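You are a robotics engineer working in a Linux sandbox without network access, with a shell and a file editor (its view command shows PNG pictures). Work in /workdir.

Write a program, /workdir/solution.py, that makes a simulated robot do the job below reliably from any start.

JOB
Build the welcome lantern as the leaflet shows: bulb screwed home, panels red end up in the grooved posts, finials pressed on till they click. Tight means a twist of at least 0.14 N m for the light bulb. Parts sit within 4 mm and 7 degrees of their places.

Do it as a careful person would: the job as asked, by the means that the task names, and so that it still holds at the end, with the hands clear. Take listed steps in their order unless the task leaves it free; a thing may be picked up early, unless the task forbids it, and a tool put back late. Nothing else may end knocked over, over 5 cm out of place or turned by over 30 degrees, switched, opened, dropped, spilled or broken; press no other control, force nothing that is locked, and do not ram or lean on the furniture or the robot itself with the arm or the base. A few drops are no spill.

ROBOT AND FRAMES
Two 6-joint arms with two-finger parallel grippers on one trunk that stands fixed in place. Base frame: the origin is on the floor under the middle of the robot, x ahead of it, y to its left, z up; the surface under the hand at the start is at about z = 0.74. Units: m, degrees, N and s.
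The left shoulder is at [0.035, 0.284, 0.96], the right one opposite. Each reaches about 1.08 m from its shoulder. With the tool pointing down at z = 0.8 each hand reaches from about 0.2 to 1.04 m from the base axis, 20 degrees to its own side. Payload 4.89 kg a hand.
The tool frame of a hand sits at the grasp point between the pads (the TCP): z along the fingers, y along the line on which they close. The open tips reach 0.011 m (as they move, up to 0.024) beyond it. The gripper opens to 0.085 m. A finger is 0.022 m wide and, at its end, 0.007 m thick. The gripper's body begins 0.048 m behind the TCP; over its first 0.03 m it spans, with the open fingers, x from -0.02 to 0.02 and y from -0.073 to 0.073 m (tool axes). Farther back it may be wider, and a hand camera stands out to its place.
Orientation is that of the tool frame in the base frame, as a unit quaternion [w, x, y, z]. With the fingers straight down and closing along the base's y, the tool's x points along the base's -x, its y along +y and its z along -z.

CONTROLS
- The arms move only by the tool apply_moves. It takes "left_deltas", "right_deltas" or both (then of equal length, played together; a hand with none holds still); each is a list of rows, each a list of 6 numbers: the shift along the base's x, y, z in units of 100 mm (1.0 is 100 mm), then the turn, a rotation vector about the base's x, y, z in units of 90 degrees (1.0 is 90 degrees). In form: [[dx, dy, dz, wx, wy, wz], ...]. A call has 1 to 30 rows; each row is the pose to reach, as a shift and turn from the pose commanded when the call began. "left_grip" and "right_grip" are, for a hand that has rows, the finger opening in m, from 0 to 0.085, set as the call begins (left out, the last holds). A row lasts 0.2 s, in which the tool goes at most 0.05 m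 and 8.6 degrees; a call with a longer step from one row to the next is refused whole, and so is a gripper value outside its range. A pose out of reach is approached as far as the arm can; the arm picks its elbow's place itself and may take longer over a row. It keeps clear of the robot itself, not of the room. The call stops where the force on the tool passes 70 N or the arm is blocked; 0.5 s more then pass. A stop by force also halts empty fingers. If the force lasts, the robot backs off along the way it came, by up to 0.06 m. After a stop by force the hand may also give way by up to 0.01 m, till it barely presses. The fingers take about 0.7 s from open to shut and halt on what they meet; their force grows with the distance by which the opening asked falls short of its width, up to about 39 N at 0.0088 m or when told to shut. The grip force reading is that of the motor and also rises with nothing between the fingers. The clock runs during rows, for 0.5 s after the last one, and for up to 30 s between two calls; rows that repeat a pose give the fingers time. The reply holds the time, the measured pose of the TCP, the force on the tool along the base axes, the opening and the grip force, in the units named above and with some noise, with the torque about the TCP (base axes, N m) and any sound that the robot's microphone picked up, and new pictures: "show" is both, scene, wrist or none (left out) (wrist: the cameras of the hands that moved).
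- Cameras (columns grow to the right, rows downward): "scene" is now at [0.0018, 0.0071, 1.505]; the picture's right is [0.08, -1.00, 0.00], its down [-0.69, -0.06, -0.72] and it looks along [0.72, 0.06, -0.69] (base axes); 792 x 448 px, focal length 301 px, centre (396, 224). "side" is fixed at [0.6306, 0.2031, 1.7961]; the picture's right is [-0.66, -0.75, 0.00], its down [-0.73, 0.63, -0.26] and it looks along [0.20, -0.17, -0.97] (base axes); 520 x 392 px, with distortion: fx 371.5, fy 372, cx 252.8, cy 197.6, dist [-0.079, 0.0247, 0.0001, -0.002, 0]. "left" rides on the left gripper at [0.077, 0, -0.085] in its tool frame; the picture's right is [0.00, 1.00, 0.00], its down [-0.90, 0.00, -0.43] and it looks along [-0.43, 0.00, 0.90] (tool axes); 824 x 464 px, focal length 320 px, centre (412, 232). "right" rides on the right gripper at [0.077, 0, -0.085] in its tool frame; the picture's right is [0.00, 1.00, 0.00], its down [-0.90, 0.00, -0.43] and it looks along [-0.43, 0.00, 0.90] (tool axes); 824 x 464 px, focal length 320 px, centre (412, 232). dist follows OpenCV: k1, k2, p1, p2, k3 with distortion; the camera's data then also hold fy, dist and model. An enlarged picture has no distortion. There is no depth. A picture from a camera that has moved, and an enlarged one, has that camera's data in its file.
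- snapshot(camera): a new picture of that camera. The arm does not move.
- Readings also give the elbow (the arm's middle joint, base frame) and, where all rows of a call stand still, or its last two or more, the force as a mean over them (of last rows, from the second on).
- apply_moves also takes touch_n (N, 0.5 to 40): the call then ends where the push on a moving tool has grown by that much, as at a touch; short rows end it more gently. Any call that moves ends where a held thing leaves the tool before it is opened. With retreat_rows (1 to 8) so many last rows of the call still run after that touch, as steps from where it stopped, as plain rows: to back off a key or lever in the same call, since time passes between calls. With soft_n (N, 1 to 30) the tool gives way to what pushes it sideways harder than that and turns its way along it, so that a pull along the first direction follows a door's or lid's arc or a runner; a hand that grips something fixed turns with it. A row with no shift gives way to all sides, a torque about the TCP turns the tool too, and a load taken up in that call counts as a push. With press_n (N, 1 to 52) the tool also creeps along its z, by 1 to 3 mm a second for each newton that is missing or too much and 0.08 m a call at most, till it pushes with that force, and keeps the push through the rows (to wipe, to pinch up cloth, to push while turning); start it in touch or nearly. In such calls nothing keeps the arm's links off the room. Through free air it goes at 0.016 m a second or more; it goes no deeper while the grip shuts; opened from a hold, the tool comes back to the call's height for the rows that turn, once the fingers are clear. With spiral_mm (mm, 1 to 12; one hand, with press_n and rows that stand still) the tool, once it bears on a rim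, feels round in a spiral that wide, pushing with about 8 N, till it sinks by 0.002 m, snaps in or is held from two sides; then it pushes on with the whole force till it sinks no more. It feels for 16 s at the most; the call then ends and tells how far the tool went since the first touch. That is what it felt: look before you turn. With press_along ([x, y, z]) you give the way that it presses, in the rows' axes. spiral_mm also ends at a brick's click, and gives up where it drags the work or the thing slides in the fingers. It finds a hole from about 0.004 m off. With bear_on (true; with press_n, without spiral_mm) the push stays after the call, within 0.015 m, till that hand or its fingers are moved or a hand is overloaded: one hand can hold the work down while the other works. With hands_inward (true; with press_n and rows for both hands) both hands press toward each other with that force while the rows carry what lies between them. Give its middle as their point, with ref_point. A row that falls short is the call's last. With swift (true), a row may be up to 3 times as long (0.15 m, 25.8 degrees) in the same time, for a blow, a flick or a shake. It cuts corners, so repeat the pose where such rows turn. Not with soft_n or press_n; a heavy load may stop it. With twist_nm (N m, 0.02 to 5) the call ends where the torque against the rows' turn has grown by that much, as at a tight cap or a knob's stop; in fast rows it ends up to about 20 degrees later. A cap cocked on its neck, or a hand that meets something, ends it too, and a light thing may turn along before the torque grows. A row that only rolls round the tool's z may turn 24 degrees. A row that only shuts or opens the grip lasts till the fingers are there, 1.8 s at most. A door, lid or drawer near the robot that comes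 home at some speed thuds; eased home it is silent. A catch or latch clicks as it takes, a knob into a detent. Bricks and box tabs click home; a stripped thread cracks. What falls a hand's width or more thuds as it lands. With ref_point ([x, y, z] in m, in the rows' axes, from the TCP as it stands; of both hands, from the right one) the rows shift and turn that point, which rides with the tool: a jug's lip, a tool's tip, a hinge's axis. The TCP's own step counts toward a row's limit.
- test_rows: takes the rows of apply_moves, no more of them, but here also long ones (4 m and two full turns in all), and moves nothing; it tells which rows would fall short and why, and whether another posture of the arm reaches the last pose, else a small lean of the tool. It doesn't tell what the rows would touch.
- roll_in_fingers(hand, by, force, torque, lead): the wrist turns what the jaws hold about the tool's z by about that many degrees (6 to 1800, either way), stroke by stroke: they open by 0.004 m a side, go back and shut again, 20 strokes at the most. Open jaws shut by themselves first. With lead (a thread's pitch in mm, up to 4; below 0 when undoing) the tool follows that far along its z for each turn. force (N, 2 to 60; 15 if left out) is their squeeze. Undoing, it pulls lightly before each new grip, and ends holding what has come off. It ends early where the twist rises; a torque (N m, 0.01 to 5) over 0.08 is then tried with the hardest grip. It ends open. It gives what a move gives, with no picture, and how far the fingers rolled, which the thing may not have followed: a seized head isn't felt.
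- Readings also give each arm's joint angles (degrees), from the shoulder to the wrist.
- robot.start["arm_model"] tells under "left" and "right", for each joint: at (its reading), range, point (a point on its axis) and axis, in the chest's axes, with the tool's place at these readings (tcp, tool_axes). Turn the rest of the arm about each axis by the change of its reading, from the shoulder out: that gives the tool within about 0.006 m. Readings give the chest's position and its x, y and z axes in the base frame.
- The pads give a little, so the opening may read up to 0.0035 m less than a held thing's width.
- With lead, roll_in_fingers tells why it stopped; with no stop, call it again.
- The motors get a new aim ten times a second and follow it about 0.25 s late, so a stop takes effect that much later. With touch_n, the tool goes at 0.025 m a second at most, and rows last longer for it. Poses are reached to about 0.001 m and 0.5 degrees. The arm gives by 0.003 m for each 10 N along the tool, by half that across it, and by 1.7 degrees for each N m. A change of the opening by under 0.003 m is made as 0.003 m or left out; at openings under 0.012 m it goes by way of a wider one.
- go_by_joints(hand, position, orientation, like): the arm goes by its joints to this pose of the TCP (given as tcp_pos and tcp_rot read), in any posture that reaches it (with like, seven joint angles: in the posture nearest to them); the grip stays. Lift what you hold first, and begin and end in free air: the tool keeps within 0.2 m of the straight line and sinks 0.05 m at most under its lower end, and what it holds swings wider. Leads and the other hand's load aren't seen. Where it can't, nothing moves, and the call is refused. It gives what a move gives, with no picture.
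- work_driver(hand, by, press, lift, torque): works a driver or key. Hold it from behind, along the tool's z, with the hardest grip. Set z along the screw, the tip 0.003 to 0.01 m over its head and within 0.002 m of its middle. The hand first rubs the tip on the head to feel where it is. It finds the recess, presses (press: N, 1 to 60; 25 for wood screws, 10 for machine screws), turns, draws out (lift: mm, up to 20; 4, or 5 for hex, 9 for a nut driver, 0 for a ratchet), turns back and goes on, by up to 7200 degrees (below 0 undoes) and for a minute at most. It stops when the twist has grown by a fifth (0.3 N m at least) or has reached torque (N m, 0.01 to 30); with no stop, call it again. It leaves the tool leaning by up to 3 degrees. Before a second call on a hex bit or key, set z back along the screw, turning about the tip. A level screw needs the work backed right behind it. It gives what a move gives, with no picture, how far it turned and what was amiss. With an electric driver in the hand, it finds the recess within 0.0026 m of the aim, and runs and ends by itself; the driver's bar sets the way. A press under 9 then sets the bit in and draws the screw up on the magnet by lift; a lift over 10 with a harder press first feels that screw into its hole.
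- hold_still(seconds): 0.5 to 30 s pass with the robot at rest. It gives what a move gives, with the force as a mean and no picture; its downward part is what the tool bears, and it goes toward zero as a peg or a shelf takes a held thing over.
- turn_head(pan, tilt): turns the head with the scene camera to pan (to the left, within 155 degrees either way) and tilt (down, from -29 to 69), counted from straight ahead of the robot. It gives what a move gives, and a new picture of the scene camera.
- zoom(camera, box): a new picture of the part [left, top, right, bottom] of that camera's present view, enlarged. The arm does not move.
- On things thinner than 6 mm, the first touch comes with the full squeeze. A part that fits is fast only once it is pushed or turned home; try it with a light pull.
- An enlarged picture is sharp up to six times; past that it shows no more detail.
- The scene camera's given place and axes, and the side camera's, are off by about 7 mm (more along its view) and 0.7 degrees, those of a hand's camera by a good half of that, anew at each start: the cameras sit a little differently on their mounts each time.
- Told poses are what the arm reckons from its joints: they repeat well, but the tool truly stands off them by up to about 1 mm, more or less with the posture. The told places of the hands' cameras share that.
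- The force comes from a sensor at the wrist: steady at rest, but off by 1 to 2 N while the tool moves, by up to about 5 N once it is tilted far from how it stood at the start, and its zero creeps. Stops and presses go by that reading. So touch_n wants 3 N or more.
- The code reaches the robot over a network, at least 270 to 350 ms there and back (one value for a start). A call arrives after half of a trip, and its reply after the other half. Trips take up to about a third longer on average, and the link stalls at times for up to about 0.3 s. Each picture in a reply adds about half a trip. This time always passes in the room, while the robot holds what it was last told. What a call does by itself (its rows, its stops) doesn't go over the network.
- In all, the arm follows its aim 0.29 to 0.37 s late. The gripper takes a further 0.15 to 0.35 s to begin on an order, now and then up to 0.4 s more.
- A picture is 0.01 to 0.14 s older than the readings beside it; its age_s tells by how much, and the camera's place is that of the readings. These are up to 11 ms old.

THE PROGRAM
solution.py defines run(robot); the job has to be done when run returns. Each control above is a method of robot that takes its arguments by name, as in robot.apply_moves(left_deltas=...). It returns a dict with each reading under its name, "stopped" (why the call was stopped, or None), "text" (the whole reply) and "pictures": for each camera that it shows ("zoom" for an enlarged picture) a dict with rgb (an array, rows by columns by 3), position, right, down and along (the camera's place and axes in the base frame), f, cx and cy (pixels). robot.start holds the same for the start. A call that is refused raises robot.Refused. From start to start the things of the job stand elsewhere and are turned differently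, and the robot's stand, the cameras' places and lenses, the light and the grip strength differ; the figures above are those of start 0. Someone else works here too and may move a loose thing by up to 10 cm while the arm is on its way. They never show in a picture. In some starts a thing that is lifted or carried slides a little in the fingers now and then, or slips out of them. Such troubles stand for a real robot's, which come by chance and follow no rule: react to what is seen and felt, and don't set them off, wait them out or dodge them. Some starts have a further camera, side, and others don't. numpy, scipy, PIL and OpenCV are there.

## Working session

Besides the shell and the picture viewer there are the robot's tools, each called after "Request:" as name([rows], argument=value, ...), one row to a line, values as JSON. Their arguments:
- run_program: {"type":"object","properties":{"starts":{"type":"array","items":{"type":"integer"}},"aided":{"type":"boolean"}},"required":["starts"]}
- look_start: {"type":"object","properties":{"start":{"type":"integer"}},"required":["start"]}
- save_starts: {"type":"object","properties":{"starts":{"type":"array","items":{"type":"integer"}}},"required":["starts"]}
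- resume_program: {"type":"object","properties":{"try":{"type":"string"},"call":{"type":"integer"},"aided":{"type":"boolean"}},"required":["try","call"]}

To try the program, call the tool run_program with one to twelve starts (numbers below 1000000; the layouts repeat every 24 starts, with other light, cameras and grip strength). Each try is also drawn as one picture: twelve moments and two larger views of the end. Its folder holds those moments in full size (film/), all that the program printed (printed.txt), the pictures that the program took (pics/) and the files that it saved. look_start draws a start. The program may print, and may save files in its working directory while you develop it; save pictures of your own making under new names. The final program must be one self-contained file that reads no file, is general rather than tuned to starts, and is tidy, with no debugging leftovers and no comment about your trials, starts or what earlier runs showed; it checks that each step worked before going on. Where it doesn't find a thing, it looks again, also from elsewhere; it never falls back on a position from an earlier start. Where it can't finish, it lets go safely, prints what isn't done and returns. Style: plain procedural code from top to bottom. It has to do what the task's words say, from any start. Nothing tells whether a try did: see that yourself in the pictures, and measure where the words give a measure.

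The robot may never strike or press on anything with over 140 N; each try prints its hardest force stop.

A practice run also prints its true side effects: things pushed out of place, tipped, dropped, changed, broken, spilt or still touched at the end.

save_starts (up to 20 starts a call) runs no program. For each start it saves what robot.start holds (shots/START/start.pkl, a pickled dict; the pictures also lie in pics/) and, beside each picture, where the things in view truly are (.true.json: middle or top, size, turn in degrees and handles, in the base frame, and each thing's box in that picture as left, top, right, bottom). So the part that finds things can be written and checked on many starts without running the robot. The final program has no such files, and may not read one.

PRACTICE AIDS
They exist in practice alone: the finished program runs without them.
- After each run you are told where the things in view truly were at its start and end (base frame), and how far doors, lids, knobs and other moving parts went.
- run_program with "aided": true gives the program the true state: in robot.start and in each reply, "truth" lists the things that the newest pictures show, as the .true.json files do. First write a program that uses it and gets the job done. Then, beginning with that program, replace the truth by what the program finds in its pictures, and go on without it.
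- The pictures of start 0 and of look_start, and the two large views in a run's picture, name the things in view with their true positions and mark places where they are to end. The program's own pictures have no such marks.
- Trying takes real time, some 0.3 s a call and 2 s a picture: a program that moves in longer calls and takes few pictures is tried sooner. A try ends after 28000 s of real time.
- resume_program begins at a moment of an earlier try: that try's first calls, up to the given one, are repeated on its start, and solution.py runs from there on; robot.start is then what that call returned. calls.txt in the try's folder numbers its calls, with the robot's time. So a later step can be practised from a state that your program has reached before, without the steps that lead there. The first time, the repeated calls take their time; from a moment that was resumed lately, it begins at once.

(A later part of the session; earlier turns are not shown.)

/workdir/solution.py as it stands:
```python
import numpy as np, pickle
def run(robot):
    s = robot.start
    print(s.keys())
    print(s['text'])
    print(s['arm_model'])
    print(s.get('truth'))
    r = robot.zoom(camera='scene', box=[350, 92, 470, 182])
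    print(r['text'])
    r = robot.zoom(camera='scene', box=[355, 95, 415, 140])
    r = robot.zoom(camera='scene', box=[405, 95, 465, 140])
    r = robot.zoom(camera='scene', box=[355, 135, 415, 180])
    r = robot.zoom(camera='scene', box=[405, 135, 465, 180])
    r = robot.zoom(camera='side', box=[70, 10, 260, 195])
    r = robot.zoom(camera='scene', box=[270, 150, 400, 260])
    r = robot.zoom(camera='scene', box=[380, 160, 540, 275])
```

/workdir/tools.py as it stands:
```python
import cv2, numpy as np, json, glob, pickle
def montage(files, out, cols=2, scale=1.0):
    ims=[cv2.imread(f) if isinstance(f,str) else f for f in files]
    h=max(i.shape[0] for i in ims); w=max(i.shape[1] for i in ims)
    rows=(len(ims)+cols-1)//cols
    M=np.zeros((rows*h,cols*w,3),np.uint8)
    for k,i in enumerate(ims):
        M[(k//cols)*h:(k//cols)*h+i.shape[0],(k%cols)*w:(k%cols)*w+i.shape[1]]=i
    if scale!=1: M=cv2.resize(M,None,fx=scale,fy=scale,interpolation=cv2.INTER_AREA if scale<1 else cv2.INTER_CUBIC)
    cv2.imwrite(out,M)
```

View /workdir/pics/a.png

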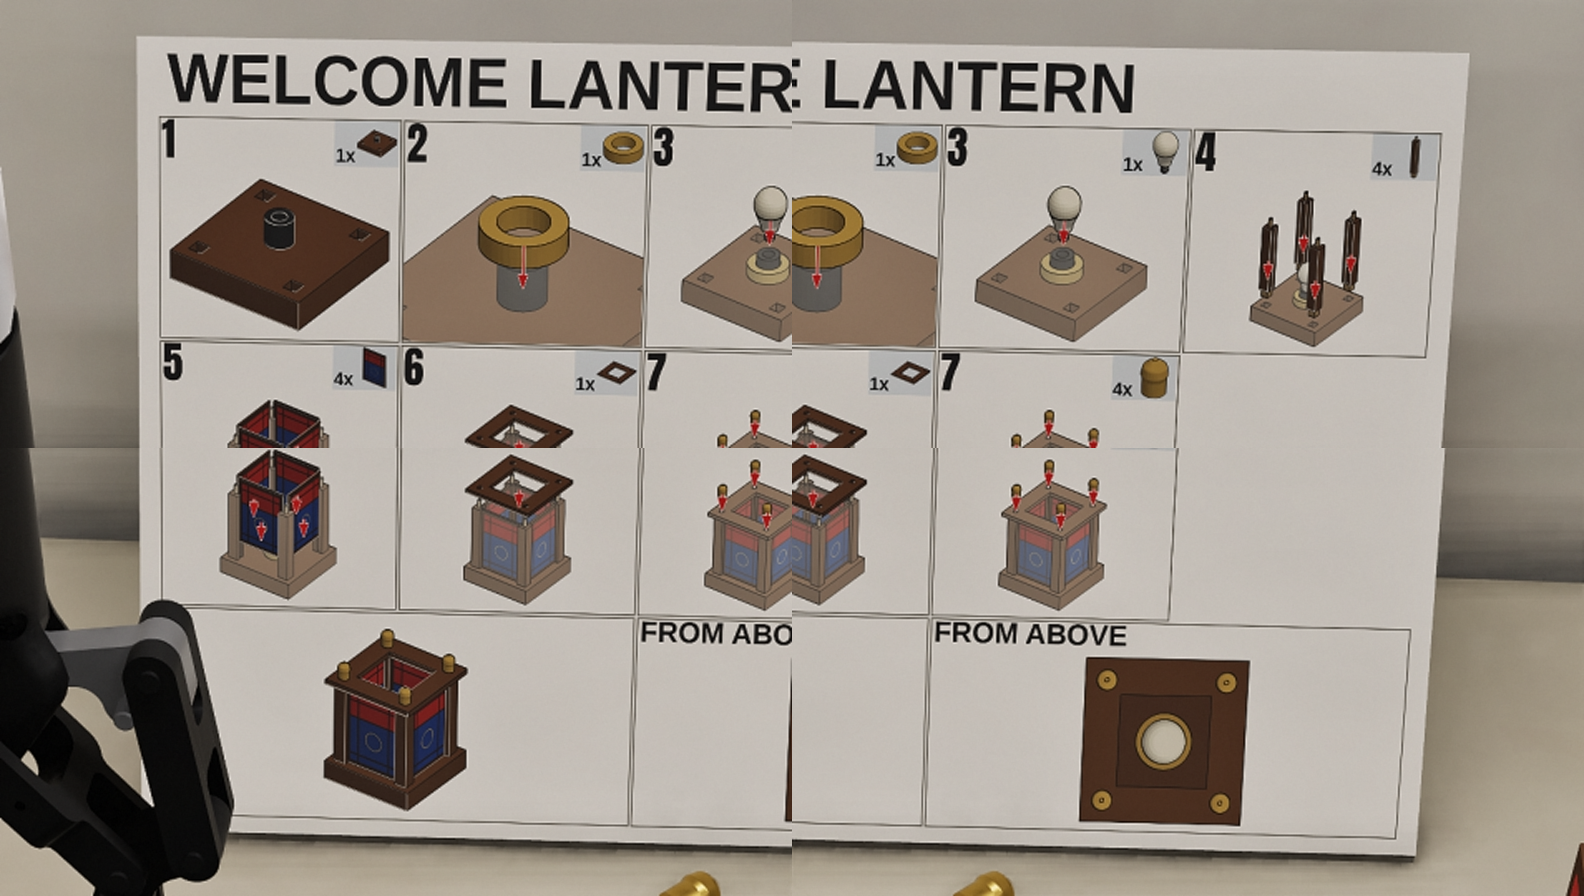

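View /workdir/pics/b.png

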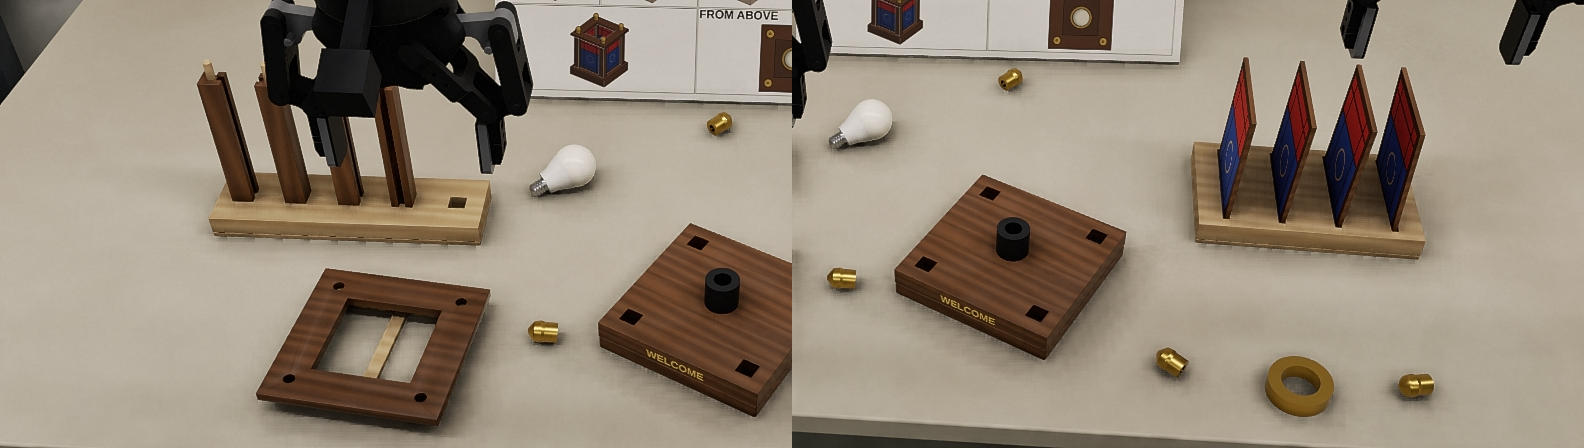

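View /workdir/pics/c.png

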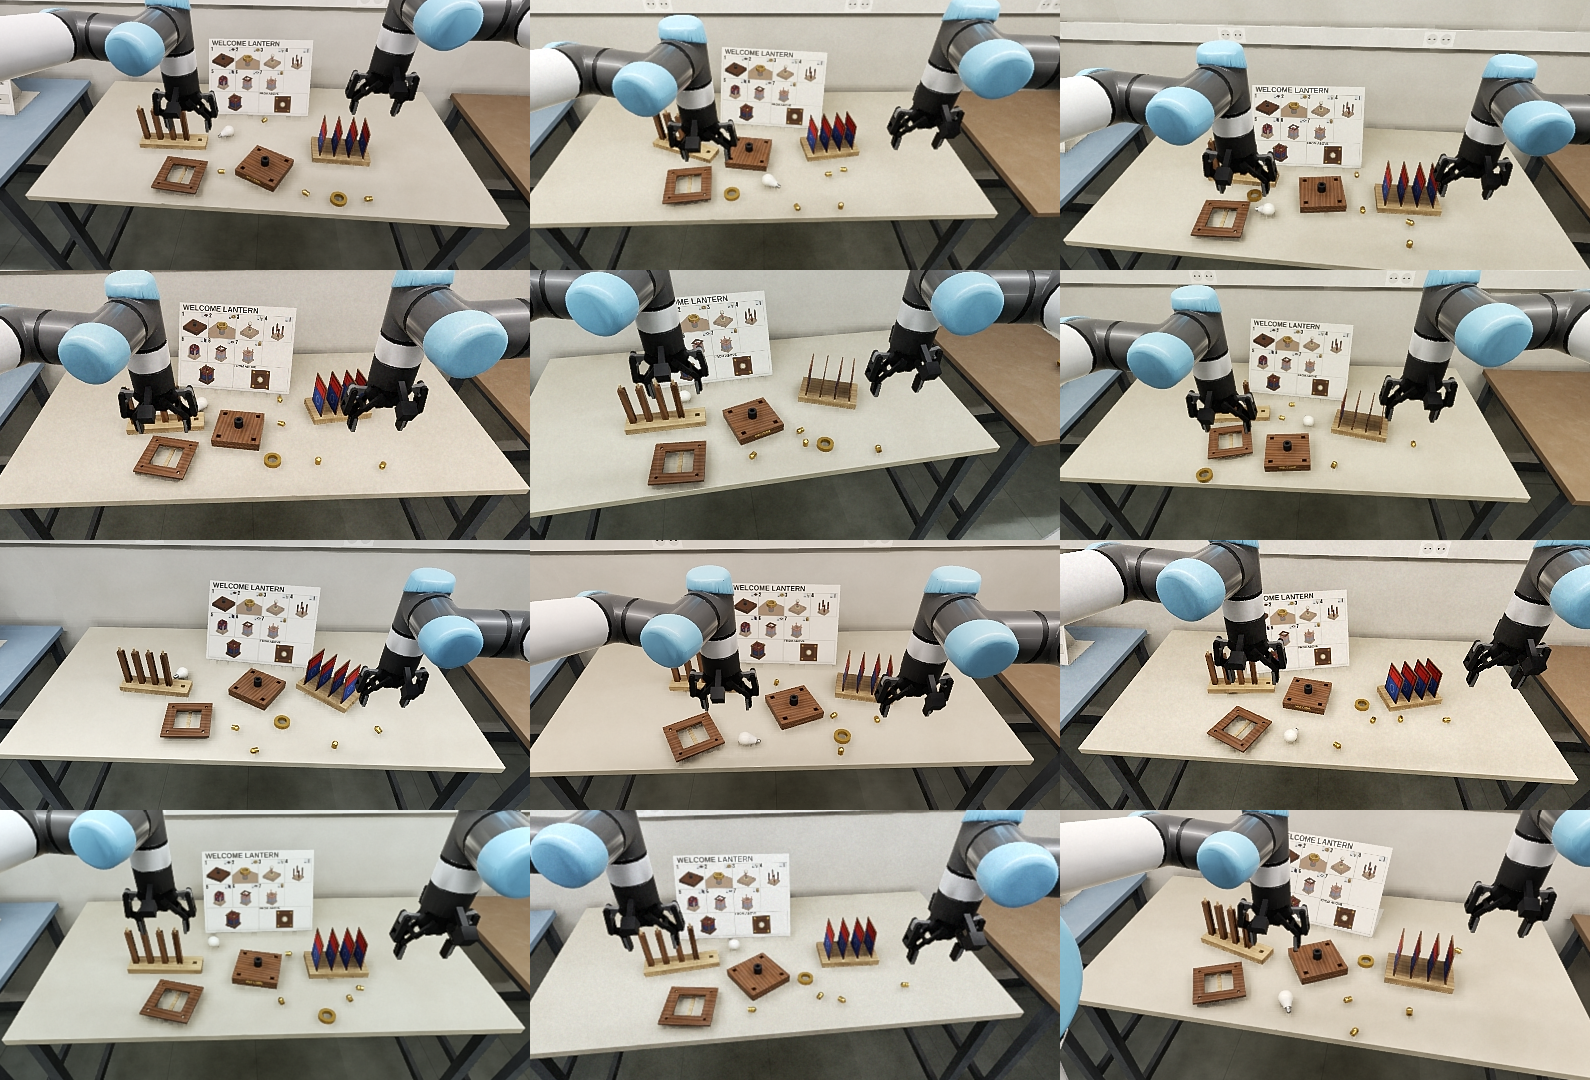

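```bash
cd /workdir; python3 - <<'EOF'
import pickle,json,glob
for s in range(12):
    T={}
    for f in glob.glob(f'shots/{s}/pics/*.true.json'):
        for t in json.load(open(f))['things']:
            T[(t['name'],tuple(t['centre']))]=t
    print('--',s)
    for k in sorted(T):
        t=T[k]; print('  ',t['name'],t['centre'],t['size'],t['yaw'],t['tilt'],t['foot_top_z'],{a:b for a,b in t.items() if a not in('name','centre','size','yaw','tilt','foot_top_z','box')} or '')
EOF
```

```text
-- 0
   brass finial [0.64, -0.329, 0.749] [0.019, 0.019, 0.025] -75.0 84 [0.738, 0.76] 
   brass finial [0.651, -0.135, 0.749] [0.019, 0.019, 0.025] -126.0 84 [0.738, 0.76] 
   brass finial [0.726, 0.149, 0.749] [0.019, 0.019, 0.025] -85.0 84 [0.738, 0.76] 
   brass finial [1.037, 0.008, 0.749] [0.019, 0.019, 0.025] 134.0 84 [0.738, 0.76] 
   brass ring [0.634, -0.237, 0.747] [0.048, 0.048, 0.014] -141.0 0 [0.74, 0.754] 
   grooved post [0.871, 0.448, 0.828] [0.02, 0.02, 0.162] -89.0 0 [0.747, 0.909] 
   grooved post [0.872, 0.398, 0.828] [0.02, 0.02, 0.162] 1.0 0 [0.747, 0.909] 
   grooved post [0.873, 0.348, 0.828] [0.02, 0.02, 0.162] -89.0 0 [0.747, 0.909] 
   grooved post [0.874, 0.298, 0.828] [0.02, 0.02, 0.162] 91.0 0 [0.747, 0.909] 
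   lantern base [0.751, -0.001, 0.768] [0.15, 0.15, 0.056] -118.0 0 [0.74, 0.796] 
   light bulb [0.933, 0.158, 0.756] [0.041, 0.041, 0.069] 88.0 72 [0.723, 0.79] 
   silk panel [0.857, -0.343, 0.809] [0.098, 0.004, 0.128] -2.0 2 [0.745, 0.873] 
   silk panel [0.859, -0.298, 0.809] [0.098, 0.004, 0.128] -2.0 2 [0.745, 0.873] 
   silk panel [0.861, -0.249, 0.809] [0.098, 0.004, 0.128] -2.0 2 [0.745, 0.873] 
   silk panel [0.863, -0.199, 0.809] [0.098, 0.004, 0.128] -2.0 2 [0.745, 0.873] 
   top frame [0.695, 0.281, 0.758] [0.15, 0.15, 0.008] -96.0 0 [0.754, 0.762] 
-- 1
   brass finial [0.612, -0.099, 0.749] [0.019, 0.019, 0.025] 18.0 84 [0.738, 0.76] 
   brass finial [0.616, -0.236, 0.752] [0.019, 0.019, 0.025] -110.0 0 [0.74, 0.765] 
   brass finial [0.758, -0.218, 0.749] [0.019, 0.019, 0.025] -74.0 84 [0.738, 0.76] 
   brass finial [0.778, -0.279, 0.749] [0.019, 0.019, 0.025] 76.0 84 [0.738, 0.76] 
   brass ring [0.676, 0.111, 0.747] [0.048, 0.048, 0.014] 85.0 0 [0.74, 0.754] 
   grooved post [0.891, 0.256, 0.828] [0.02, 0.02, 0.162] 66.0 0 [0.747, 0.909] 
   grooved post [0.911, 0.301, 0.828] [0.02, 0.02, 0.162] -114.0 0 [0.747, 0.909] 
   grooved post [0.932, 0.347, 0.828] [0.02, 0.02, 0.162] -24.0 0 [0.747, 0.909] 
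   grooved post [0.952, 0.393, 0.828] [0.02, 0.02, 0.162] -114.0 0 [0.747, 0.909] 
   lantern base [0.868, 0.059, 0.768] [0.15, 0.15, 0.056] -9.0 0 [0.74, 0.796] 
   light bulb [0.718, -0.02, 0.756] [0.041, 0.041, 0.069] -147.0 72 [0.723, 0.789] 
   silk panel [0.894, -0.173, 0.809] [0.098, 0.004, 0.128] 9.0 2 [0.745, 0.873] 
   silk panel [0.902, -0.222, 0.809] [0.098, 0.004, 0.128] 9.0 2 [0.745, 0.873] 
   silk panel [0.909, -0.272, 0.809] [0.098, 0.004, 0.128] 9.0 2 [0.745, 0.873] 
   silk panel [0.916, -0.316, 0.809] [0.098, 0.004, 0.128] 9.0 2 [0.745, 0.873] 
   top frame [0.713, 0.256, 0.758] [0.15, 0.15, 0.008] -84.0 0 [0.754, 0.762] 
-- 2
   brass finial [0.667, -0.207, 0.752] [0.019, 0.019, 0.025] -73.0 0 [0.74, 0.765] 
   brass finial [0.752, -0.222, 0.749] [0.019, 0.019, 0.025] 58.0 84 [0.738, 0.76] 
   brass finial [0.789, -0.076, 0.749] [0.019, 0.019, 0.025] 0.0 84 [0.738, 0.76] 
   brass finial [0.97, -0.059, 0.749] [0.019, 0.019, 0.025] 3.0 84 [0.738, 0.76] 
   brass ring [0.825, 0.29, 0.747] [0.048, 0.048, 0.014] 91.0 0 [0.74, 0.754] 
   grooved post [0.918, 0.302, 0.828] [0.02, 0.02, 0.162] 87.0 0 [0.747, 0.909] 
   grooved post [0.921, 0.352, 0.828] [0.02, 0.02, 0.162] -93.0 0 [0.747, 0.909] 
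   grooved post [0.923, 0.402, 0.828] [0.02, 0.02, 0.162] -3.0 0 [0.747, 0.909] 
   grooved post [0.926, 0.452, 0.828] [0.02, 0.02, 0.162] -93.0 0 [0.747, 0.909] 
   lantern base [0.849, 0.062, 0.768] [0.15, 0.15, 0.056] -171.0 0 [0.74, 0.796] 
   light bulb [0.755, 0.238, 0.756] [0.041, 0.041, 0.069] 44.0 72 [0.723, 0.789] 
   silk panel [0.853, -0.148, 0.809] [0.098, 0.004, 0.128] 1.0 2 [0.745, 0.873] 
   silk panel [0.855, -0.198, 0.809] [0.098, 0.004, 0.128] 1.0 2 [0.745, 0.873] 
   silk panel [0.856, -0.248, 0.809] [0.098, 0.004, 0.128] 1.0 2 [0.745, 0.873] 
   silk panel [0.857, -0.293, 0.809] [0.098, 0.004, 0.128] 1.0 2 [0.745, 0.873] 
   top frame [0.703, 0.362, 0.758] [0.15, 0.15, 0.008] -87.0 0 [0.754, 0.762] 
-- 3
   brass finial [0.67, -0.395, 0.749] [0.019, 0.019, 0.025] -37.0 84 [0.738, 0.76] 
   brass finial [0.696, -0.213, 0.752] [0.019, 0.019, 0.025] -90.0 0 [0.74, 0.765] 
   brass finial [0.868, -0.123, 0.749] [0.019, 0.019, 0.025] 61.0 84 [0.738, 0.76] 
   brass finial [0.998, -0.129, 0.749] [0.019, 0.019, 0.025] 3.0 84 [0.738, 0.76] 
   brass ring [0.706, -0.079, 0.747] [0.048, 0.048, 0.014] -104.0 0 [0.74, 0.754] 
   grooved post [0.878, 0.36, 0.828] [0.02, 0.02, 0.162] -87.0 0 [0.747, 0.909] 
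   grooved post [0.881, 0.31, 0.828] [0.02, 0.02, 0.162] 3.0 0 [0.747, 0.909] 
   grooved post [0.884, 0.26, 0.828] [0.02, 0.02, 0.162] -87.0 0 [0.747, 0.909] 
   grooved post [0.886, 0.211, 0.828] [0.02, 0.02, 0.162] 93.0 0 [0.747, 0.909] 
   lantern base [0.839, 0.019, 0.768] [0.15, 0.15, 0.056] 170.0 0 [0.74, 0.796] 
   light bulb [0.966, 0.157, 0.756] [0.041, 0.041, 0.069] -159.0 72 [0.719, 0.793] 
   silk panel [0.93, -0.25, 0.809] [0.098, 0.004, 0.128] 8.0 2 [0.745, 0.873] 
   silk panel [0.937, -0.299, 0.809] [0.098, 0.004, 0.128] 8.0 2 [0.745, 0.873] 
   silk panel [0.944, -0.349, 0.809] [0.098, 0.004, 0.128] 8.0 2 [0.745, 0.873] 
   silk panel [0.95, -0.393, 0.809] [0.098, 0.004, 0.128] 8.0 2 [0.745, 0.873] 
   top frame [0.724, 0.235, 0.758] [0.15, 0.15, 0.008] -104.0 0 [0.754, 0.762] 
-- 4
   brass finial [0.632, -0.448, 0.749] [0.019, 0.019, 0.025] 174.0 84 [0.738, 0.76] 
   brass finial [0.666, -0.069, 0.749] [0.019, 0.019, 0.025] -42.0 84 [0.738, 0.76] 
   brass finial [0.69, -0.236, 0.752] [0.019, 0.019, 0.025] -91.0 0 [0.74, 0.765] 
   brass finial [0.745, -0.231, 0.749] [0.019, 0.019, 0.025] -61.0 84 [0.738, 0.76] 
   brass ring [0.676, -0.295, 0.747] [0.048, 0.048, 0.014] 33.0 0 [0.74, 0.754] 
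   grooved post [0.862, 0.186, 0.828] [0.02, 0.02, 0.162] -90.0 0 [0.747, 0.909] 
   grooved post [0.862, 0.236, 0.828] [0.02, 0.02, 0.162] 0.0 0 [0.747, 0.909] 
   grooved post [0.862, 0.286, 0.828] [0.02, 0.02, 0.162] -90.0 0 [0.747, 0.909] 
   grooved post [0.863, 0.136, 0.828] [0.02, 0.02, 0.162] 90.0 0 [0.747, 0.909] 
   lantern base [0.813, -0.089, 0.768] [0.15, 0.15, 0.056] -73.0 0 [0.74, 0.796] 
   light bulb [0.981, 0.132, 0.756] [0.041, 0.041, 0.069] -16.0 72 [0.723, 0.79] 
   silk panel [0.888, -0.441, 0.809] [0.098, 0.004, 0.128] -22.0 2 [0.745, 0.873] 
   silk panel [0.905, -0.4, 0.809] [0.098, 0.004, 0.128] -22.0 2 [0.745, 0.873] 
   silk panel [0.924, -0.354, 0.809] [0.098, 0.004, 0.128] -22.0 2 [0.745, 0.873] 
   silk panel [0.943, -0.308, 0.809] [0.098, 0.004, 0.128] -22.0 2 [0.745, 0.873] 
   top frame [0.672, 0.142, 0.758] [0.15, 0.15, 0.008] -95.0 0 [0.754, 0.762] 
-- 5
   brass finial [0.674, -0.041, 0.749] [0.019, 0.019, 0.025] 157.0 84 [0.738, 0.76] 
   brass finial [0.783, -0.32, 0.749] [0.019, 0.019, 0.025] -10.0 84 [0.738, 0.76] 
   brass finial [0.904, 0.162, 0.749] [0.019, 0.019, 0.025] -101.0 84 [0.738, 0.76] 
   brass finial [0.99, 0.132, 0.749] [0.019, 0.019, 0.025] -75.0 84 [0.738, 0.76] 
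   brass ring [0.607, 0.375, 0.747] [0.048, 0.048, 0.014] 5.0 0 [0.74, 0.754] 
   grooved post [0.904, 0.436, 0.828] [0.02, 0.02, 0.162] -84.0 0 [0.747, 0.909] 
   grooved post [0.91, 0.386, 0.828] [0.02, 0.02, 0.162] 6.0 0 [0.747, 0.909] 
   grooved post [0.915, 0.336, 0.828] [0.02, 0.02, 0.162] -84.0 0 [0.747, 0.909] 
   grooved post [0.92, 0.286, 0.828] [0.02, 0.02, 0.162] 96.0 0 [0.747, 0.909] 
   lantern base [0.718, 0.118, 0.768] [0.15, 0.15, 0.056] -84.0 0 [0.74, 0.796] 
   light bulb [0.889, 0.059, 0.756] [0.041, 0.041, 0.069] -43.0 72 [0.719, 0.793] 
   silk panel [0.858, -0.21, 0.809] [0.098, 0.004, 0.128] -12.0 2 [0.745, 0.873] 
   silk panel [0.868, -0.167, 0.809] [0.098, 0.004, 0.128] -12.0 2 [0.745, 0.873] 
   silk panel [0.878, -0.118, 0.809] [0.098, 0.004, 0.128] -12.0 2 [0.745, 0.873] 
   silk panel [0.889, -0.069, 0.809] [0.098, 0.004, 0.128] -12.0 2 [0.745, 0.873] 
   top frame [0.759, 0.327, 0.758] [0.15, 0.15, 0.008] -76.0 0 [0.754, 0.762] 
-- 6
   brass finial [0.611, -0.005, 0.749] [0.019, 0.019, 0.025] -63.0 84 [0.738, 0.76] 
   brass finial [0.642, -0.249, 0.752] [0.019, 0.019, 0.025] -62.0 0 [0.74, 0.765] 
   brass finial [0.702, 0.053, 0.749] [0.019, 0.019, 0.025] 68.0 84 [0.738, 0.76] 
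   brass finial [0.712, -0.396, 0.749] [0.019, 0.019, 0.025] -155.0 84 [0.738, 0.76] 
   brass ring [0.734, -0.095, 0.747] [0.048, 0.048, 0.014] -12.0 0 [0.74, 0.754] 
   grooved post [0.892, 0.303, 0.828] [0.02, 0.02, 0.162] 84.0 0 [0.747, 0.909] 
   grooved post [0.898, 0.353, 0.828] [0.02, 0.02, 0.162] -96.0 0 [0.747, 0.909] 
   grooved post [0.903, 0.402, 0.828] [0.02, 0.02, 0.162] -6.0 0 [0.747, 0.909] 
   grooved post [0.908, 0.452, 0.828] [0.02, 0.02, 0.162] -96.0 0 [0.747, 0.909] 
   lantern base [0.893, -0.014, 0.768] [0.15, 0.15, 0.056] 148.0 0 [0.74, 0.796] 
   light bulb [0.956, 0.275, 0.762] [0.041, 0.041, 0.069] 15.0 100 [0.733, 0.791] 
   silk panel [0.851, -0.324, 0.809] [0.098, 0.004, 0.128] -40.0 2 [0.745, 0.873] 
   silk panel [0.88, -0.29, 0.809] [0.098, 0.004, 0.128] -40.0 2 [0.745, 0.873] 
   silk panel [0.912, -0.251, 0.809] [0.098, 0.004, 0.128] -40.0 2 [0.745, 0.873] 
   silk panel [0.944, -0.213, 0.809] [0.098, 0.004, 0.128] -40.0 2 [0.745, 0.873] 
   top frame [0.725, 0.21, 0.758] [0.15, 0.15, 0.008] -88.0 0 [0.754, 0.762] 
-- 7
   brass finial [0.621, -0.216, 0.752] [0.019, 0.019, 0.025] -59.0 0 [0.74, 0.765] 
   brass finial [0.748, -0.357, 0.749] [0.019, 0.019, 0.025] 0.0 84 [0.738, 0.76] 
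   brass finial [0.775, -0.221, 0.749] [0.019, 0.019, 0.025] 123.0 84 [0.738, 0.76] 
   brass finial [0.955, -0.035, 0.749] [0.019, 0.019, 0.025] 165.0 84 [0.738, 0.76] 
   brass ring [0.682, -0.231, 0.747] [0.048, 0.048, 0.014] 75.0 0 [0.74, 0.754] 
   grooved post [0.948, 0.177, 0.828] [0.02, 0.02, 0.162] 86.0 0 [0.747, 0.909] 
   grooved post [0.952, 0.227, 0.828] [0.02, 0.02, 0.162] -94.0 0 [0.747, 0.909] 
   grooved post [0.955, 0.277, 0.828] [0.02, 0.02, 0.162] -4.0 0 [0.747, 0.909] 
   grooved post [0.959, 0.327, 0.828] [0.02, 0.02, 0.162] -94.0 0 [0.747, 0.909] 
   lantern base [0.814, -0.089, 0.768] [0.15, 0.15, 0.056] 111.0 0 [0.74, 0.796] 
   light bulb [0.67, 0.056, 0.756] [0.041, 0.041, 0.069] -57.0 72 [0.723, 0.79] 
   silk panel [0.891, -0.42, 0.809] [0.098, 0.004, 0.128] -13.0 2 [0.745, 0.873] 
   silk panel [0.902, -0.377, 0.809] [0.098, 0.004, 0.128] -13.0 2 [0.745, 0.873] 
   silk panel [0.913, -0.328, 0.809] [0.098, 0.004, 0.128] -13.0 2 [0.745, 0.873] 
   silk panel [0.924, -0.28, 0.809] [0.098, 0.004, 0.128] -13.0 2 [0.745, 0.873] 
   top frame [0.691, 0.229, 0.758] [0.15, 0.15, 0.008] -63.0 0 [0.754, 0.762] 
-- 8
   brass finial [0.646, -0.041, 0.749] [0.019, 0.019, 0.025] 47.0 84 [0.738, 0.76] 
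   brass finial [0.766, -0.159, 0.749] [0.019, 0.019, 0.025] -25.0 84 [0.738, 0.76] 
   brass finial [0.778, -0.253, 0.749] [0.019, 0.019, 0.025] -11.0 84 [0.738, 0.76] 
   brass finial [0.788, -0.406, 0.749] [0.019, 0.019, 0.025] -74.0 84 [0.738, 0.76] 
   brass ring [0.845, -0.127, 0.747] [0.048, 0.048, 0.014] -66.0 0 [0.74, 0.754] 
   grooved post [0.907, 0.423, 0.828] [0.02, 0.02, 0.162] -85.0 0 [0.747, 0.909] 
   grooved post [0.912, 0.373, 0.828] [0.02, 0.02, 0.162] 5.0 0 [0.747, 0.909] 
   grooved post [0.916, 0.323, 0.828] [0.02, 0.02, 0.162] -85.0 0 [0.747, 0.909] 
   grooved post [0.921, 0.273, 0.828] [0.02, 0.02, 0.162] 95.0 0 [0.747, 0.909] 
   lantern base [0.874, 0.068, 0.768] [0.15, 0.15, 0.056] -100.0 0 [0.74, 0.796] 
   light bulb [0.679, 0.105, 0.756] [0.041, 0.041, 0.069] 20.0 72 [0.722, 0.791] 
   silk panel [0.888, -0.232, 0.809] [0.098, 0.004, 0.128] 17.0 2 [0.745, 0.873] 
   silk panel [0.902, -0.28, 0.809] [0.098, 0.004, 0.128] 17.0 2 [0.745, 0.873] 
   silk panel [0.917, -0.328, 0.809] [0.098, 0.004, 0.128] 17.0 2 [0.745, 0.873] 
   silk panel [0.93, -0.37, 0.809] [0.098, 0.004, 0.128] 17.0 2 [0.745, 0.873] 
   top frame [0.692, 0.278, 0.758] [0.15, 0.15, 0.008] -117.0 0 [0.754, 0.762] 
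-- 9
   brass finial [0.7, -0.13, 0.749] [0.019, 0.019, 0.025] -161.0 84 [0.738, 0.76] 
   brass finial [0.705, -0.345, 0.749] [0.019, 0.019, 0.025] -165.0 84 [0.738, 0.76] 
   brass finial [0.748, -0.389, 0.749] [0.019, 0.019, 0.025] -100.0 84 [0.738, 0.76] 
   brass finial [0.928, -0.183, 0.749] [0.019, 0.019, 0.025] 84.0 84 [0.738, 0.76] 
   brass ring [0.635, -0.26, 0.747] [0.048, 0.048, 0.014] -80.0 0 [0.74, 0.754] 
   grooved post [0.874, 0.2, 0.828] [0.02, 0.02, 0.162] 88.0 0 [0.747, 0.909] 
   grooved post [0.876, 0.25, 0.828] [0.02, 0.02, 0.162] -92.0 0 [0.747, 0.909] 
   grooved post [0.878, 0.3, 0.828] [0.02, 0.02, 0.162] -2.0 0 [0.747, 0.909] 
   grooved post [0.88, 0.35, 0.828] [0.02, 0.02, 0.162] -92.0 0 [0.747, 0.909] 
   lantern base [0.844, -0.065, 0.768] [0.15, 0.15, 0.056] -102.0 0 [0.74, 0.796] 
   light bulb [1.003, 0.096, 0.756] [0.041, 0.041, 0.069] 78.0 72 [0.72, 0.792] 
   silk panel [0.863, -0.263, 0.809] [0.098, 0.004, 0.128] 0.0 2 [0.745, 0.873] 
   silk panel [0.864, -0.407, 0.809] [0.098, 0.004, 0.128] 0.0 2 [0.745, 0.873] 
   silk panel [0.864, -0.363, 0.809] [0.098, 0.004, 0.128] 0.0 2 [0.745, 0.873] 
   silk panel [0.864, -0.313, 0.809] [0.098, 0.004, 0.128] 0.0 2 [0.745, 0.873] 
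   top frame [0.702, 0.204, 0.758] [0.15, 0.15, 0.008] -106.0 0 [0.754, 0.762] 
-- 10
   brass finial [0.667, -0.014, 0.749] [0.019, 0.019, 0.025] 76.0 84 [0.738, 0.76] 
   brass finial [0.678, -0.291, 0.749] [0.019, 0.019, 0.025] 38.0 84 [0.738, 0.76] 
   brass finial [0.704, -0.228, 0.749] [0.019, 0.019, 0.025] 139.0 84 [0.738, 0.76] 
   brass finial [0.723, -0.508, 0.749] [0.019, 0.019, 0.025] -94.0 84 [0.738, 0.76] 
   brass ring [0.787, -0.195, 0.747] [0.048, 0.048, 0.014] -36.0 0 [0.74, 0.754] 
   grooved post [0.89, 0.316, 0.828] [0.02, 0.02, 0.162] -83.0 0 [0.747, 0.909] 
   grooved post [0.897, 0.266, 0.828] [0.02, 0.02, 0.162] 7.0 0 [0.747, 0.909] 
   grooved post [0.903, 0.216, 0.828] [0.02, 0.02, 0.162] -83.0 0 [0.747, 0.909] 
   grooved post [0.909, 0.167, 0.828] [0.02, 0.02, 0.162] 97.0 0 [0.747, 0.909] 
   lantern base [0.809, -0.04, 0.768] [0.15, 0.15, 0.056] 32.0 0 [0.74, 0.796] 
   light bulb [0.988, 0.041, 0.756] [0.041, 0.041, 0.069] 79.0 72 [0.719, 0.793] 
   silk panel [0.896, -0.436, 0.809] [0.098, 0.004, 0.128] -1.0 2 [0.745, 0.873] 
   silk panel [0.897, -0.391, 0.809] [0.098, 0.004, 0.128] -1.0 2 [0.745, 0.873] 
   silk panel [0.898, -0.341, 0.809] [0.098, 0.004, 0.128] -1.0 2 [0.745, 0.873] 
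   silk panel [0.899, -0.291, 0.809] [0.098, 0.004, 0.128] -1.0 2 [0.745, 0.873] 
   top frame [0.695, 0.173, 0.758] [0.15, 0.15, 0.008] -98.0 0 [0.754, 0.762] 
-- 11
   brass finial [0.606, 0.003, 0.749] [0.019, 0.019, 0.025] 151.0 84 [0.738, 0.76] 
   brass finial [0.705, -0.14, 0.749] [0.019, 0.019, 0.025] 178.0 84 [0.738, 0.76] 
   brass finial [0.715, 0.035, 0.749] [0.019, 0.019, 0.025] -53.0 84 [0.738, 0.76] 
   brass finial [1.006, -0.302, 0.749] [0.019, 0.019, 0.025] -112.0 84 [0.738, 0.76] 
   brass ring [0.896, -0.006, 0.747] [0.048, 0.048, 0.014] 103.0 0 [0.74, 0.754] 
   grooved post [0.88, 0.38, 0.828] [0.02, 0.02, 0.162] 73.0 0 [0.747, 0.909] 
   grooved post [0.895, 0.427, 0.828] [0.02, 0.02, 0.162] -107.0 0 [0.747, 0.909] 
   grooved post [0.91, 0.475, 0.828] [0.02, 0.02, 0.162] -17.0 0 [0.747, 0.909] 
   grooved post [0.925, 0.523, 0.828] [0.02, 0.02, 0.162] -107.0 0 [0.747, 0.909] 
   lantern base [0.859, 0.147, 0.768] [0.15, 0.15, 0.056] -151.0 0 [0.74, 0.796] 
   light bulb [0.669, 0.203, 0.756] [0.041, 0.041, 0.069] -124.0 72 [0.723, 0.789] 
   silk panel [0.864, -0.243, 0.809] [0.098, 0.004, 0.128] -4.0 2 [0.745, 0.873] 
   silk panel [0.867, -0.198, 0.809] [0.098, 0.004, 0.128] -4.0 2 [0.745, 0.873] 
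   silk panel [0.87, -0.148, 0.809] [0.098, 0.004, 0.128] -4.0 2 [0.745, 0.873] 
   silk panel [0.874, -0.099, 0.809] [0.098, 0.004, 0.128] -4.0 2 [0.745, 0.873] 
   top frame [0.708, 0.419, 0.758] [0.15, 0.15, 0.008] -67.0 0 [0.754, 0.762] 
```

```bash
mkdir -p /workdir/dev; cd /workdir; cat > dev/lib0.py <<'EOF'
import numpy as np, cv2, pickle
from scipy.spatial.transform import Rotation as Rot
R = None
S = {}
def upd(r):
    for k, v in r.items():
        if k not in ('pictures',): S[k] = v
    return r
def pose(h):
    w, x, y, z = S[h + '_tcp_rot']
    return np.array(S[h + '_tcp_pos'], float), Rot.from_quat([x, y, z, w]).as_matrix()
def rv(v): return Rot.from_rotvec(v).as_matrix()
def Rz(d): return rv([0, 0, np.radians(d)])
def Ry(d): return rv([0, np.radians(d), 0])
def Rx(d): return rv([np.radians(d), 0, 0])
DOWN = np.diag([-1., 1, -1])
def down(yaw=0, tilt=0): return Rz(yaw) @ Ry(-tilt) @ DOWN
def move(h, p=None, M=None, grip=None, step=0.045, astep=8.0, hold=0, **kw):
    p0, M0 = pose(h)
    p = p0 if p is None else np.array(p, float)
    M = M0 if M is None else M
    d = p - p0; w = Rot.from_matrix(M @ M0.T).as_rotvec()
    n = max(1, int(np.ceil(max(np.linalg.norm(d) / step, np.degrees(np.linalg.norm(w)) / astep))))
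    if n + hold > 30:
        move(h, p0 + d / 2, rv(w / 2) @ M0, grip, step, astep, **kw)
        return move(h, p, M, grip, step, astep, hold, **kw)
    rows = [list(map(float, np.r_[d * k / n * 10, w * k / n / (np.pi / 2)])) for k in list(range(1, n + 1)) + [n] * hold]
    a = {h + '_deltas': rows}
    if grip is not None: a[h + '_grip'] = grip
    r = upd(R.apply_moves(**a, **kw))
    return r
def rep(h, tag=''):
    print(tag, 't', S['t'], 'pos', S[h + '_tcp_pos'], 'F', S[h + '_force'], 'T', S[h + '_torque'], 'w', S[h + '_width'], 'gf', S[h + '_grip_force'], 'stop', S['stopped'], [l for l in S['text'].split('\n') if not l.startswith(('left_', 'right_', 't:', 'chest', 'head'))])
def proj(c, P):
    d = np.asarray(P, float) - c['position']
    z = d @ np.array(c['along'])
    return np.stack([c['cx'] + c['f'] * (d @ np.array(c['right'])) / z, c['cy'] + c['f'] * (d @ np.array(c['down'])) / z], -1)
def hcam(h):
    p, M = pose(h)
    return dict(position=p + M @ [0.077, 0, -0.085], right=M @ [0, 1, 0], down=M @ [-0.9028, 0, -0.4301], along=M @ [-0.4301, 0, 0.9028], f=320.4, cx=412, cy=232)
def zoom_at(h, P, k=4):
    u, v = proj(hcam(h), P)
    w, hh = 412 / k, 232 / k
    u = np.clip(u, w, 824 - w); v = np.clip(v, hh, 464 - hh)
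    return upd(R.zoom(camera=h, box=[float(u - w), float(v - hh), float(u + w), float(v + hh)]))['pictures']['zoom']
def truth(name):
    return [t for t in S['truth'] if t['name'] == name]
def start(robot):
    global R
    R = robot; upd(robot.start)
EOF
cat > dev/e1.py <<'EOF'
import time
def run(robot):
    start(robot)
    t0=time.time()
    # posts from above
    for y in (0.298, 0.398):
        move('left', [0.872+0.077, y, 0.96], down(0), hold=1); rep('left')
        zoom_at('left', [0.873, y, 0.9], 4)
    move('left', [0.80, 0.35, 0.96], down(0, 30), hold=1, show='wrist'); rep('left')
    zoom_at('left', [0.873, 0.32, 0.9], 4)
    move('left', [0.695+0.05, 0.281, 0.96], down(0), hold=1)
    move('left', [0.695+0.05, 0.281, 0.86], down(0), hold=1, show='wrist'); rep('left')
    move('left', [0.695, 0.281, 1.05], down(0), hold=1)
    move('left', [0.933+0.02, 0.158, 1.0], down(0), hold=1)
    move('left', [0.933+0.02, 0.158, 0.84], down(0), hold=1); rep('left')
    zoom_at('left', [0.933, 0.158, 0.756], 3)
    move('left', [0.933+0.02, 0.158, 1.0], down(0), hold=1)
    move('left', [0.6, 0.35, 1.05], down(0), hold=1)
    move('right', [0.751+0.06, 0.0, 1.0], down(0), hold=1)
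    move('right', [0.751+0.06, 0.0, 0.86], down(0), hold=1, show='wrist'); rep('right')
    zoom_at('right', [0.751, 0, 0.796], 5)
    move('right', [0.651+0.02, -0.135, 0.86], down(0), hold=1)
    move('right', [0.651+0.02, -0.135, 0.79], down(0), hold=1); rep('right')
    zoom_at('right', [0.651, -0.135, 0.749], 5)
    move('right', [0.634+0.06, -0.237, 0.80], down(0), hold=1); rep('right')
    zoom_at('right', [0.634, -0.237, 0.749], 3)
    move('right', [0.634+0.06, -0.237, 0.95], down(0), hold=1)
    move('right', [0.86+0.02, -0.27, 0.93], down(0), hold=1, show='wrist'); rep('right')
    r=upd(R.zoom(camera='scene', box=[400, 120, 560, 210]))
    print(r['text']); print({k:v for k,v in r['pictures']['zoom'].items() if k!='rgb'})
    print(time.time()-t0)
EOF
cat dev/lib0.py dev/e1.py > solution.py
```

```text
(no output)
```

Request:
run_program(starts=[0], aided=true)

```text
start 0: the program ran to its end; ended at 40 s after 25 calls; force stops 0; side effects: none; picture: runs/003_start0/film.png
truly, at the start (base frame, m): lantern base middle [0.751, -0.001, 0.768], turned -118.0 degrees; brass ring middle [0.634, -0.237, 0.747], turned -141.0 degrees; grooved post middle [0.871, 0.448, 0.828], turned -89.0 degrees; silk panel middle [0.863, -0.199, 0.809], turned -2.0 degrees; grooved post middle [0.872, 0.398, 0.828], turned 1.0 degrees; silk panel middle [0.861, -0.249, 0.809], turned -2.0 degrees; grooved post middle [0.873, 0.348, 0.828], turned -89.0 degrees; silk panel middle [0.859, -0.298, 0.809], turned -2.0 degrees; grooved post middle [0.874, 0.298, 0.828], turned 91.0 degrees; silk panel middle [0.857, -0.343, 0.809], turned -2.0 degrees; top frame middle [0.695, 0.281, 0.758], turned -96.0 degrees; light bulb middle [0.933, 0.158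, 0.756], turned 88.0 degrees; brass finial middle [0.726, 0.149, 0.749], turned -85.0 degrees; brass finial middle [1.037, 0.008, 0.749], turned 134.0 degrees; brass finial middle [0.651, -0.135, 0.749], turned -126.0 degrees; brass finial middle [0.64, -0.329, 0.749], turned -75.0 degrees
truly, at the end (base frame, m): lantern base middle [0.751, -0.001, 0.768], turned -118.0 degrees; brass ring middle [0.634, -0.237, 0.747], turned -141.0 degrees; grooved post middle [0.871, 0.448, 0.828], turned -89.0 degrees; silk panel middle [0.863, -0.199, 0.809], turned -2.0 degrees; grooved post middle [0.872, 0.398, 0.828], turned 1.0 degrees; silk panel middle [0.861, -0.249, 0.809], turned -2.0 degrees; grooved post middle [0.873, 0.348, 0.828], turned -89.0 degrees; silk panel middle [0.859, -0.298, 0.809], turned -2.0 degrees; grooved post middle [0.874, 0.298, 0.828], turned 91.0 degrees; silk panel middle [0.857, -0.343, 0.809], turned -2.0 degrees; top frame middle [0.695, 0.281, 0.758], turned -96.0 degrees; light bulb middle [0.933, 0.158, 0.756], turned 88.0 degrees; brass finial middle [0.726, 0.149, 0.749], turned -85.0 degrees; brass finial middle [1.037, 0.008, 0.749], turned 134.0 degrees; brass finial middle [0.651, -0.135, 0.749], turned -126.0 degrees; brass finial middle [0.64, -0.329, 0.749], turned -75.0 degrees
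 t 2.9 pos [0.9432, 0.2967, 0.9605] F [-0.7, 0.5, -0.4] T [-0.08, -0.1, -0.01] w 0.0851 gf 0.0 stop None ['left hand out of reach, approached as far as the arm can: row 9 (row 9: joint 3 at its end (1 is at the shoulder); short by 0.007 m and 0.0 degrees)', "left joints allow a turn about the tool's z of: [170.0, -170.0]"]
 t 5.2 pos [0.9485, 0.3977, 0.9608] F [-0.2, 0.3, -0.4] T [-0.05, -0.03, 0.0] w 0.0851 gf 0.0 stop None ["left joints allow a turn about the tool's z of: [160.0, -180.0]"]
 t 8.0 pos [0.7999, 0.3501, 0.9601] F [-1.6, 1.4, -0.3] T [-0.19, -0.22, -0.1] w 0.0851 gf 0.1 stop None ["left joints allow a turn about the tool's z of: [170.0, -180.0]"]
 t 12.4 pos [0.7445, 0.2812, 0.8605] F [0.2, 0.6, 0.2] T [-0.1, 0.02, 0.01] w 0.0851 gf 0.0 stop None ["left joints allow a turn about the tool's z of: [170.0, -170.0]"]
 t 18.7 pos [0.9316, 0.1679, 0.9036] F [0.0, 0.4, 0.4] T [-0.07, 0.0, 0.0] w 0.0851 gf 0.1 stop None ['left hand out of reach, approached as far as the arm can: row 3 (row 3: joint 3 at its end (1 is at the shoulder); short by 0.023 m and 0.0 degrees)', "left joints allow a turn about the tool's z of: [180.0, -160.0]"]
 t 28.4 pos [0.8112, -0.0002, 0.8595] F [0.8, -0.3, 0.5] T [0.06, 0.12, 0.02] w 0.0851 gf 0.1 stop None ["right joints allow a turn about the tool's z of: [150.0, -190.0]"]
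 t 32.8 pos [0.6705, -0.1349, 0.7903] F [-0.2, -0.1, 0.3] T [0.04, -0.02, -0.01] w 0.0851 gf 0.0 stop None ["right joints allow a turn about the tool's z of: [160.0, -180.0]"]
 t 35.0 pos [0.694, -0.2366, 0.7999] F [-0.3, 0.2, -0.5] T [0.0, -0.03, -0.01] w 0.0851 gf 0.1 stop None ["right joints allow a turn about the tool's z of: [170.0, -180.0]"]
 t 39.7 pos [0.8796, -0.2708, 0.9294] F [-0.2, -1.4, -0.1] T [0.22, -0.02, 0.0] w 0.0851 gf 0.1 stop None ["right joints allow a turn about the tool's z of: [170.0, -170.0]"]
4.95 times; it has an f, cx and cy of its own
{'position': array([0.0018, 0.0071, 1.505 ]), 'right': array([ 0.081 , -0.9967,  0.    ]), 'down': array([-0.6906, -0.0561, -0.7211]), 'along': array([ 0.7187,  0.0584, -0.6928]), 'f': 1489.5, 'cx': -19.8, 'cy': 516.0, 'age_s': 0.034}
37.083584785461426
```

```bash
cd /workdir; d=$(ls -d runs/* | tail -1); cat $d/printed.txt; ls $d/pics | grep png
```

```text
 t 2.9 pos [0.9432, 0.2967, 0.9605] F [-0.7, 0.5, -0.4] T [-0.08, -0.1, -0.01] w 0.0851 gf 0.0 stop None ['left hand out of reach, approached as far as the arm can: row 9 (row 9: joint 3 at its end (1 is at the shoulder); short by 0.007 m and 0.0 degrees)', "left joints allow a turn about the tool's z of: [170.0, -170.0]"]
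 t 5.2 pos [0.9485, 0.3977, 0.9608] F [-0.2, 0.3, -0.4] T [-0.05, -0.03, 0.0] w 0.0851 gf 0.0 stop None ["left joints allow a turn about the tool's z of: [160.0, -180.0]"]
 t 8.0 pos [0.7999, 0.3501, 0.9601] F [-1.6, 1.4, -0.3] T [-0.19, -0.22, -0.1] w 0.0851 gf 0.1 stop None ["left joints allow a turn about the tool's z of: [170.0, -180.0]"]
 t 12.4 pos [0.7445, 0.2812, 0.8605] F [0.2, 0.6, 0.2] T [-0.1, 0.02, 0.01] w 0.0851 gf 0.0 stop None ["left joints allow a turn about the tool's z of: [170.0, -170.0]"]
 t 18.7 pos [0.9316, 0.1679, 0.9036] F [0.0, 0.4, 0.4] T [-0.07, 0.0, 0.0] w 0.0851 gf 0.1 stop None ['left hand out of reach, approached as far as the arm can: row 3 (row 3: joint 3 at its end (1 is at the shoulder); short by 0.023 m and 0.0 degrees)', "left joints allow a turn about the tool's z of: [180.0, -160.0]"]
 t 28.4 pos [0.8112, -0.0002, 0.8595] F [0.8, -0.3, 0.5] T [0.06, 0.12, 0.02] w 0.0851 gf 0.1 stop None ["right joints allow a turn about the tool's z of: [150.0, -190.0]"]
 t 32.8 pos [0.6705, -0.1349, 0.7903] F [-0.2, -0.1, 0.3] T [0.04, -0.02, -0.01] w 0.0851 gf 0.0 stop None ["right joints allow a turn about the tool's z of: [160.0, -180.0]"]
 t 35.0 pos [0.694, -0.2366, 0.7999] F [-0.3, 0.2, -0.5] T [0.0, -0.03, -0.01] w 0.0851 gf 0.1 stop None ["right joints allow a turn about the tool's z of: [170.0, -180.0]"]
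 t 39.7 pos [0.8796, -0.2708, 0.9294] F [-0.2, -1.4, -0.1] T [0.22, -0.02, 0.0] w 0.0851 gf 0.1 stop None ["right joints allow a turn about the tool's z of: [170.0, -170.0]"]
4.95 times; it has an f, cx and cy of its own
{'position': array([0.0018, 0.0071, 1.505 ]), 'right': array([ 0.081 , -0.9967,  0.    ]), 'down': array([-0.6906, -0.0561, -0.7211]), 'along': array([ 0.7187,  0.0584, -0.6928]), 'f': 1489.5, 'cx': -19.8, 'cy': 516.0, 'age_s': 0.034}
37.083584785461426
000_left.png
000_right.png
000_scene.png
000_side.png
002_zoom.png
005_zoom.png
006_left.png
007_zoom.png
010_left.png
015_zoom.png
020_right.png
021_zoom.png
025_zoom.png
028_zoom.png
030_right.png
031_zoom.png
```

```bash
cd /workdir; python3 -c "
from tools import *
d='runs/003_start0/pics/'
montage([d+x+'.png' for x in ('002_zoom','005_zoom','006_left','007_zoom')],'pics/a.png')
montage([d+x+'.png' for x in ('010_left','015_zoom','020_right','021_zoom')],'pics/b.png')
montage([d+x+'.png' for x in ('025_zoom','028_zoom','030_right','031_zoom')],'pics/c.png')
"
```

```text
(no output)
```

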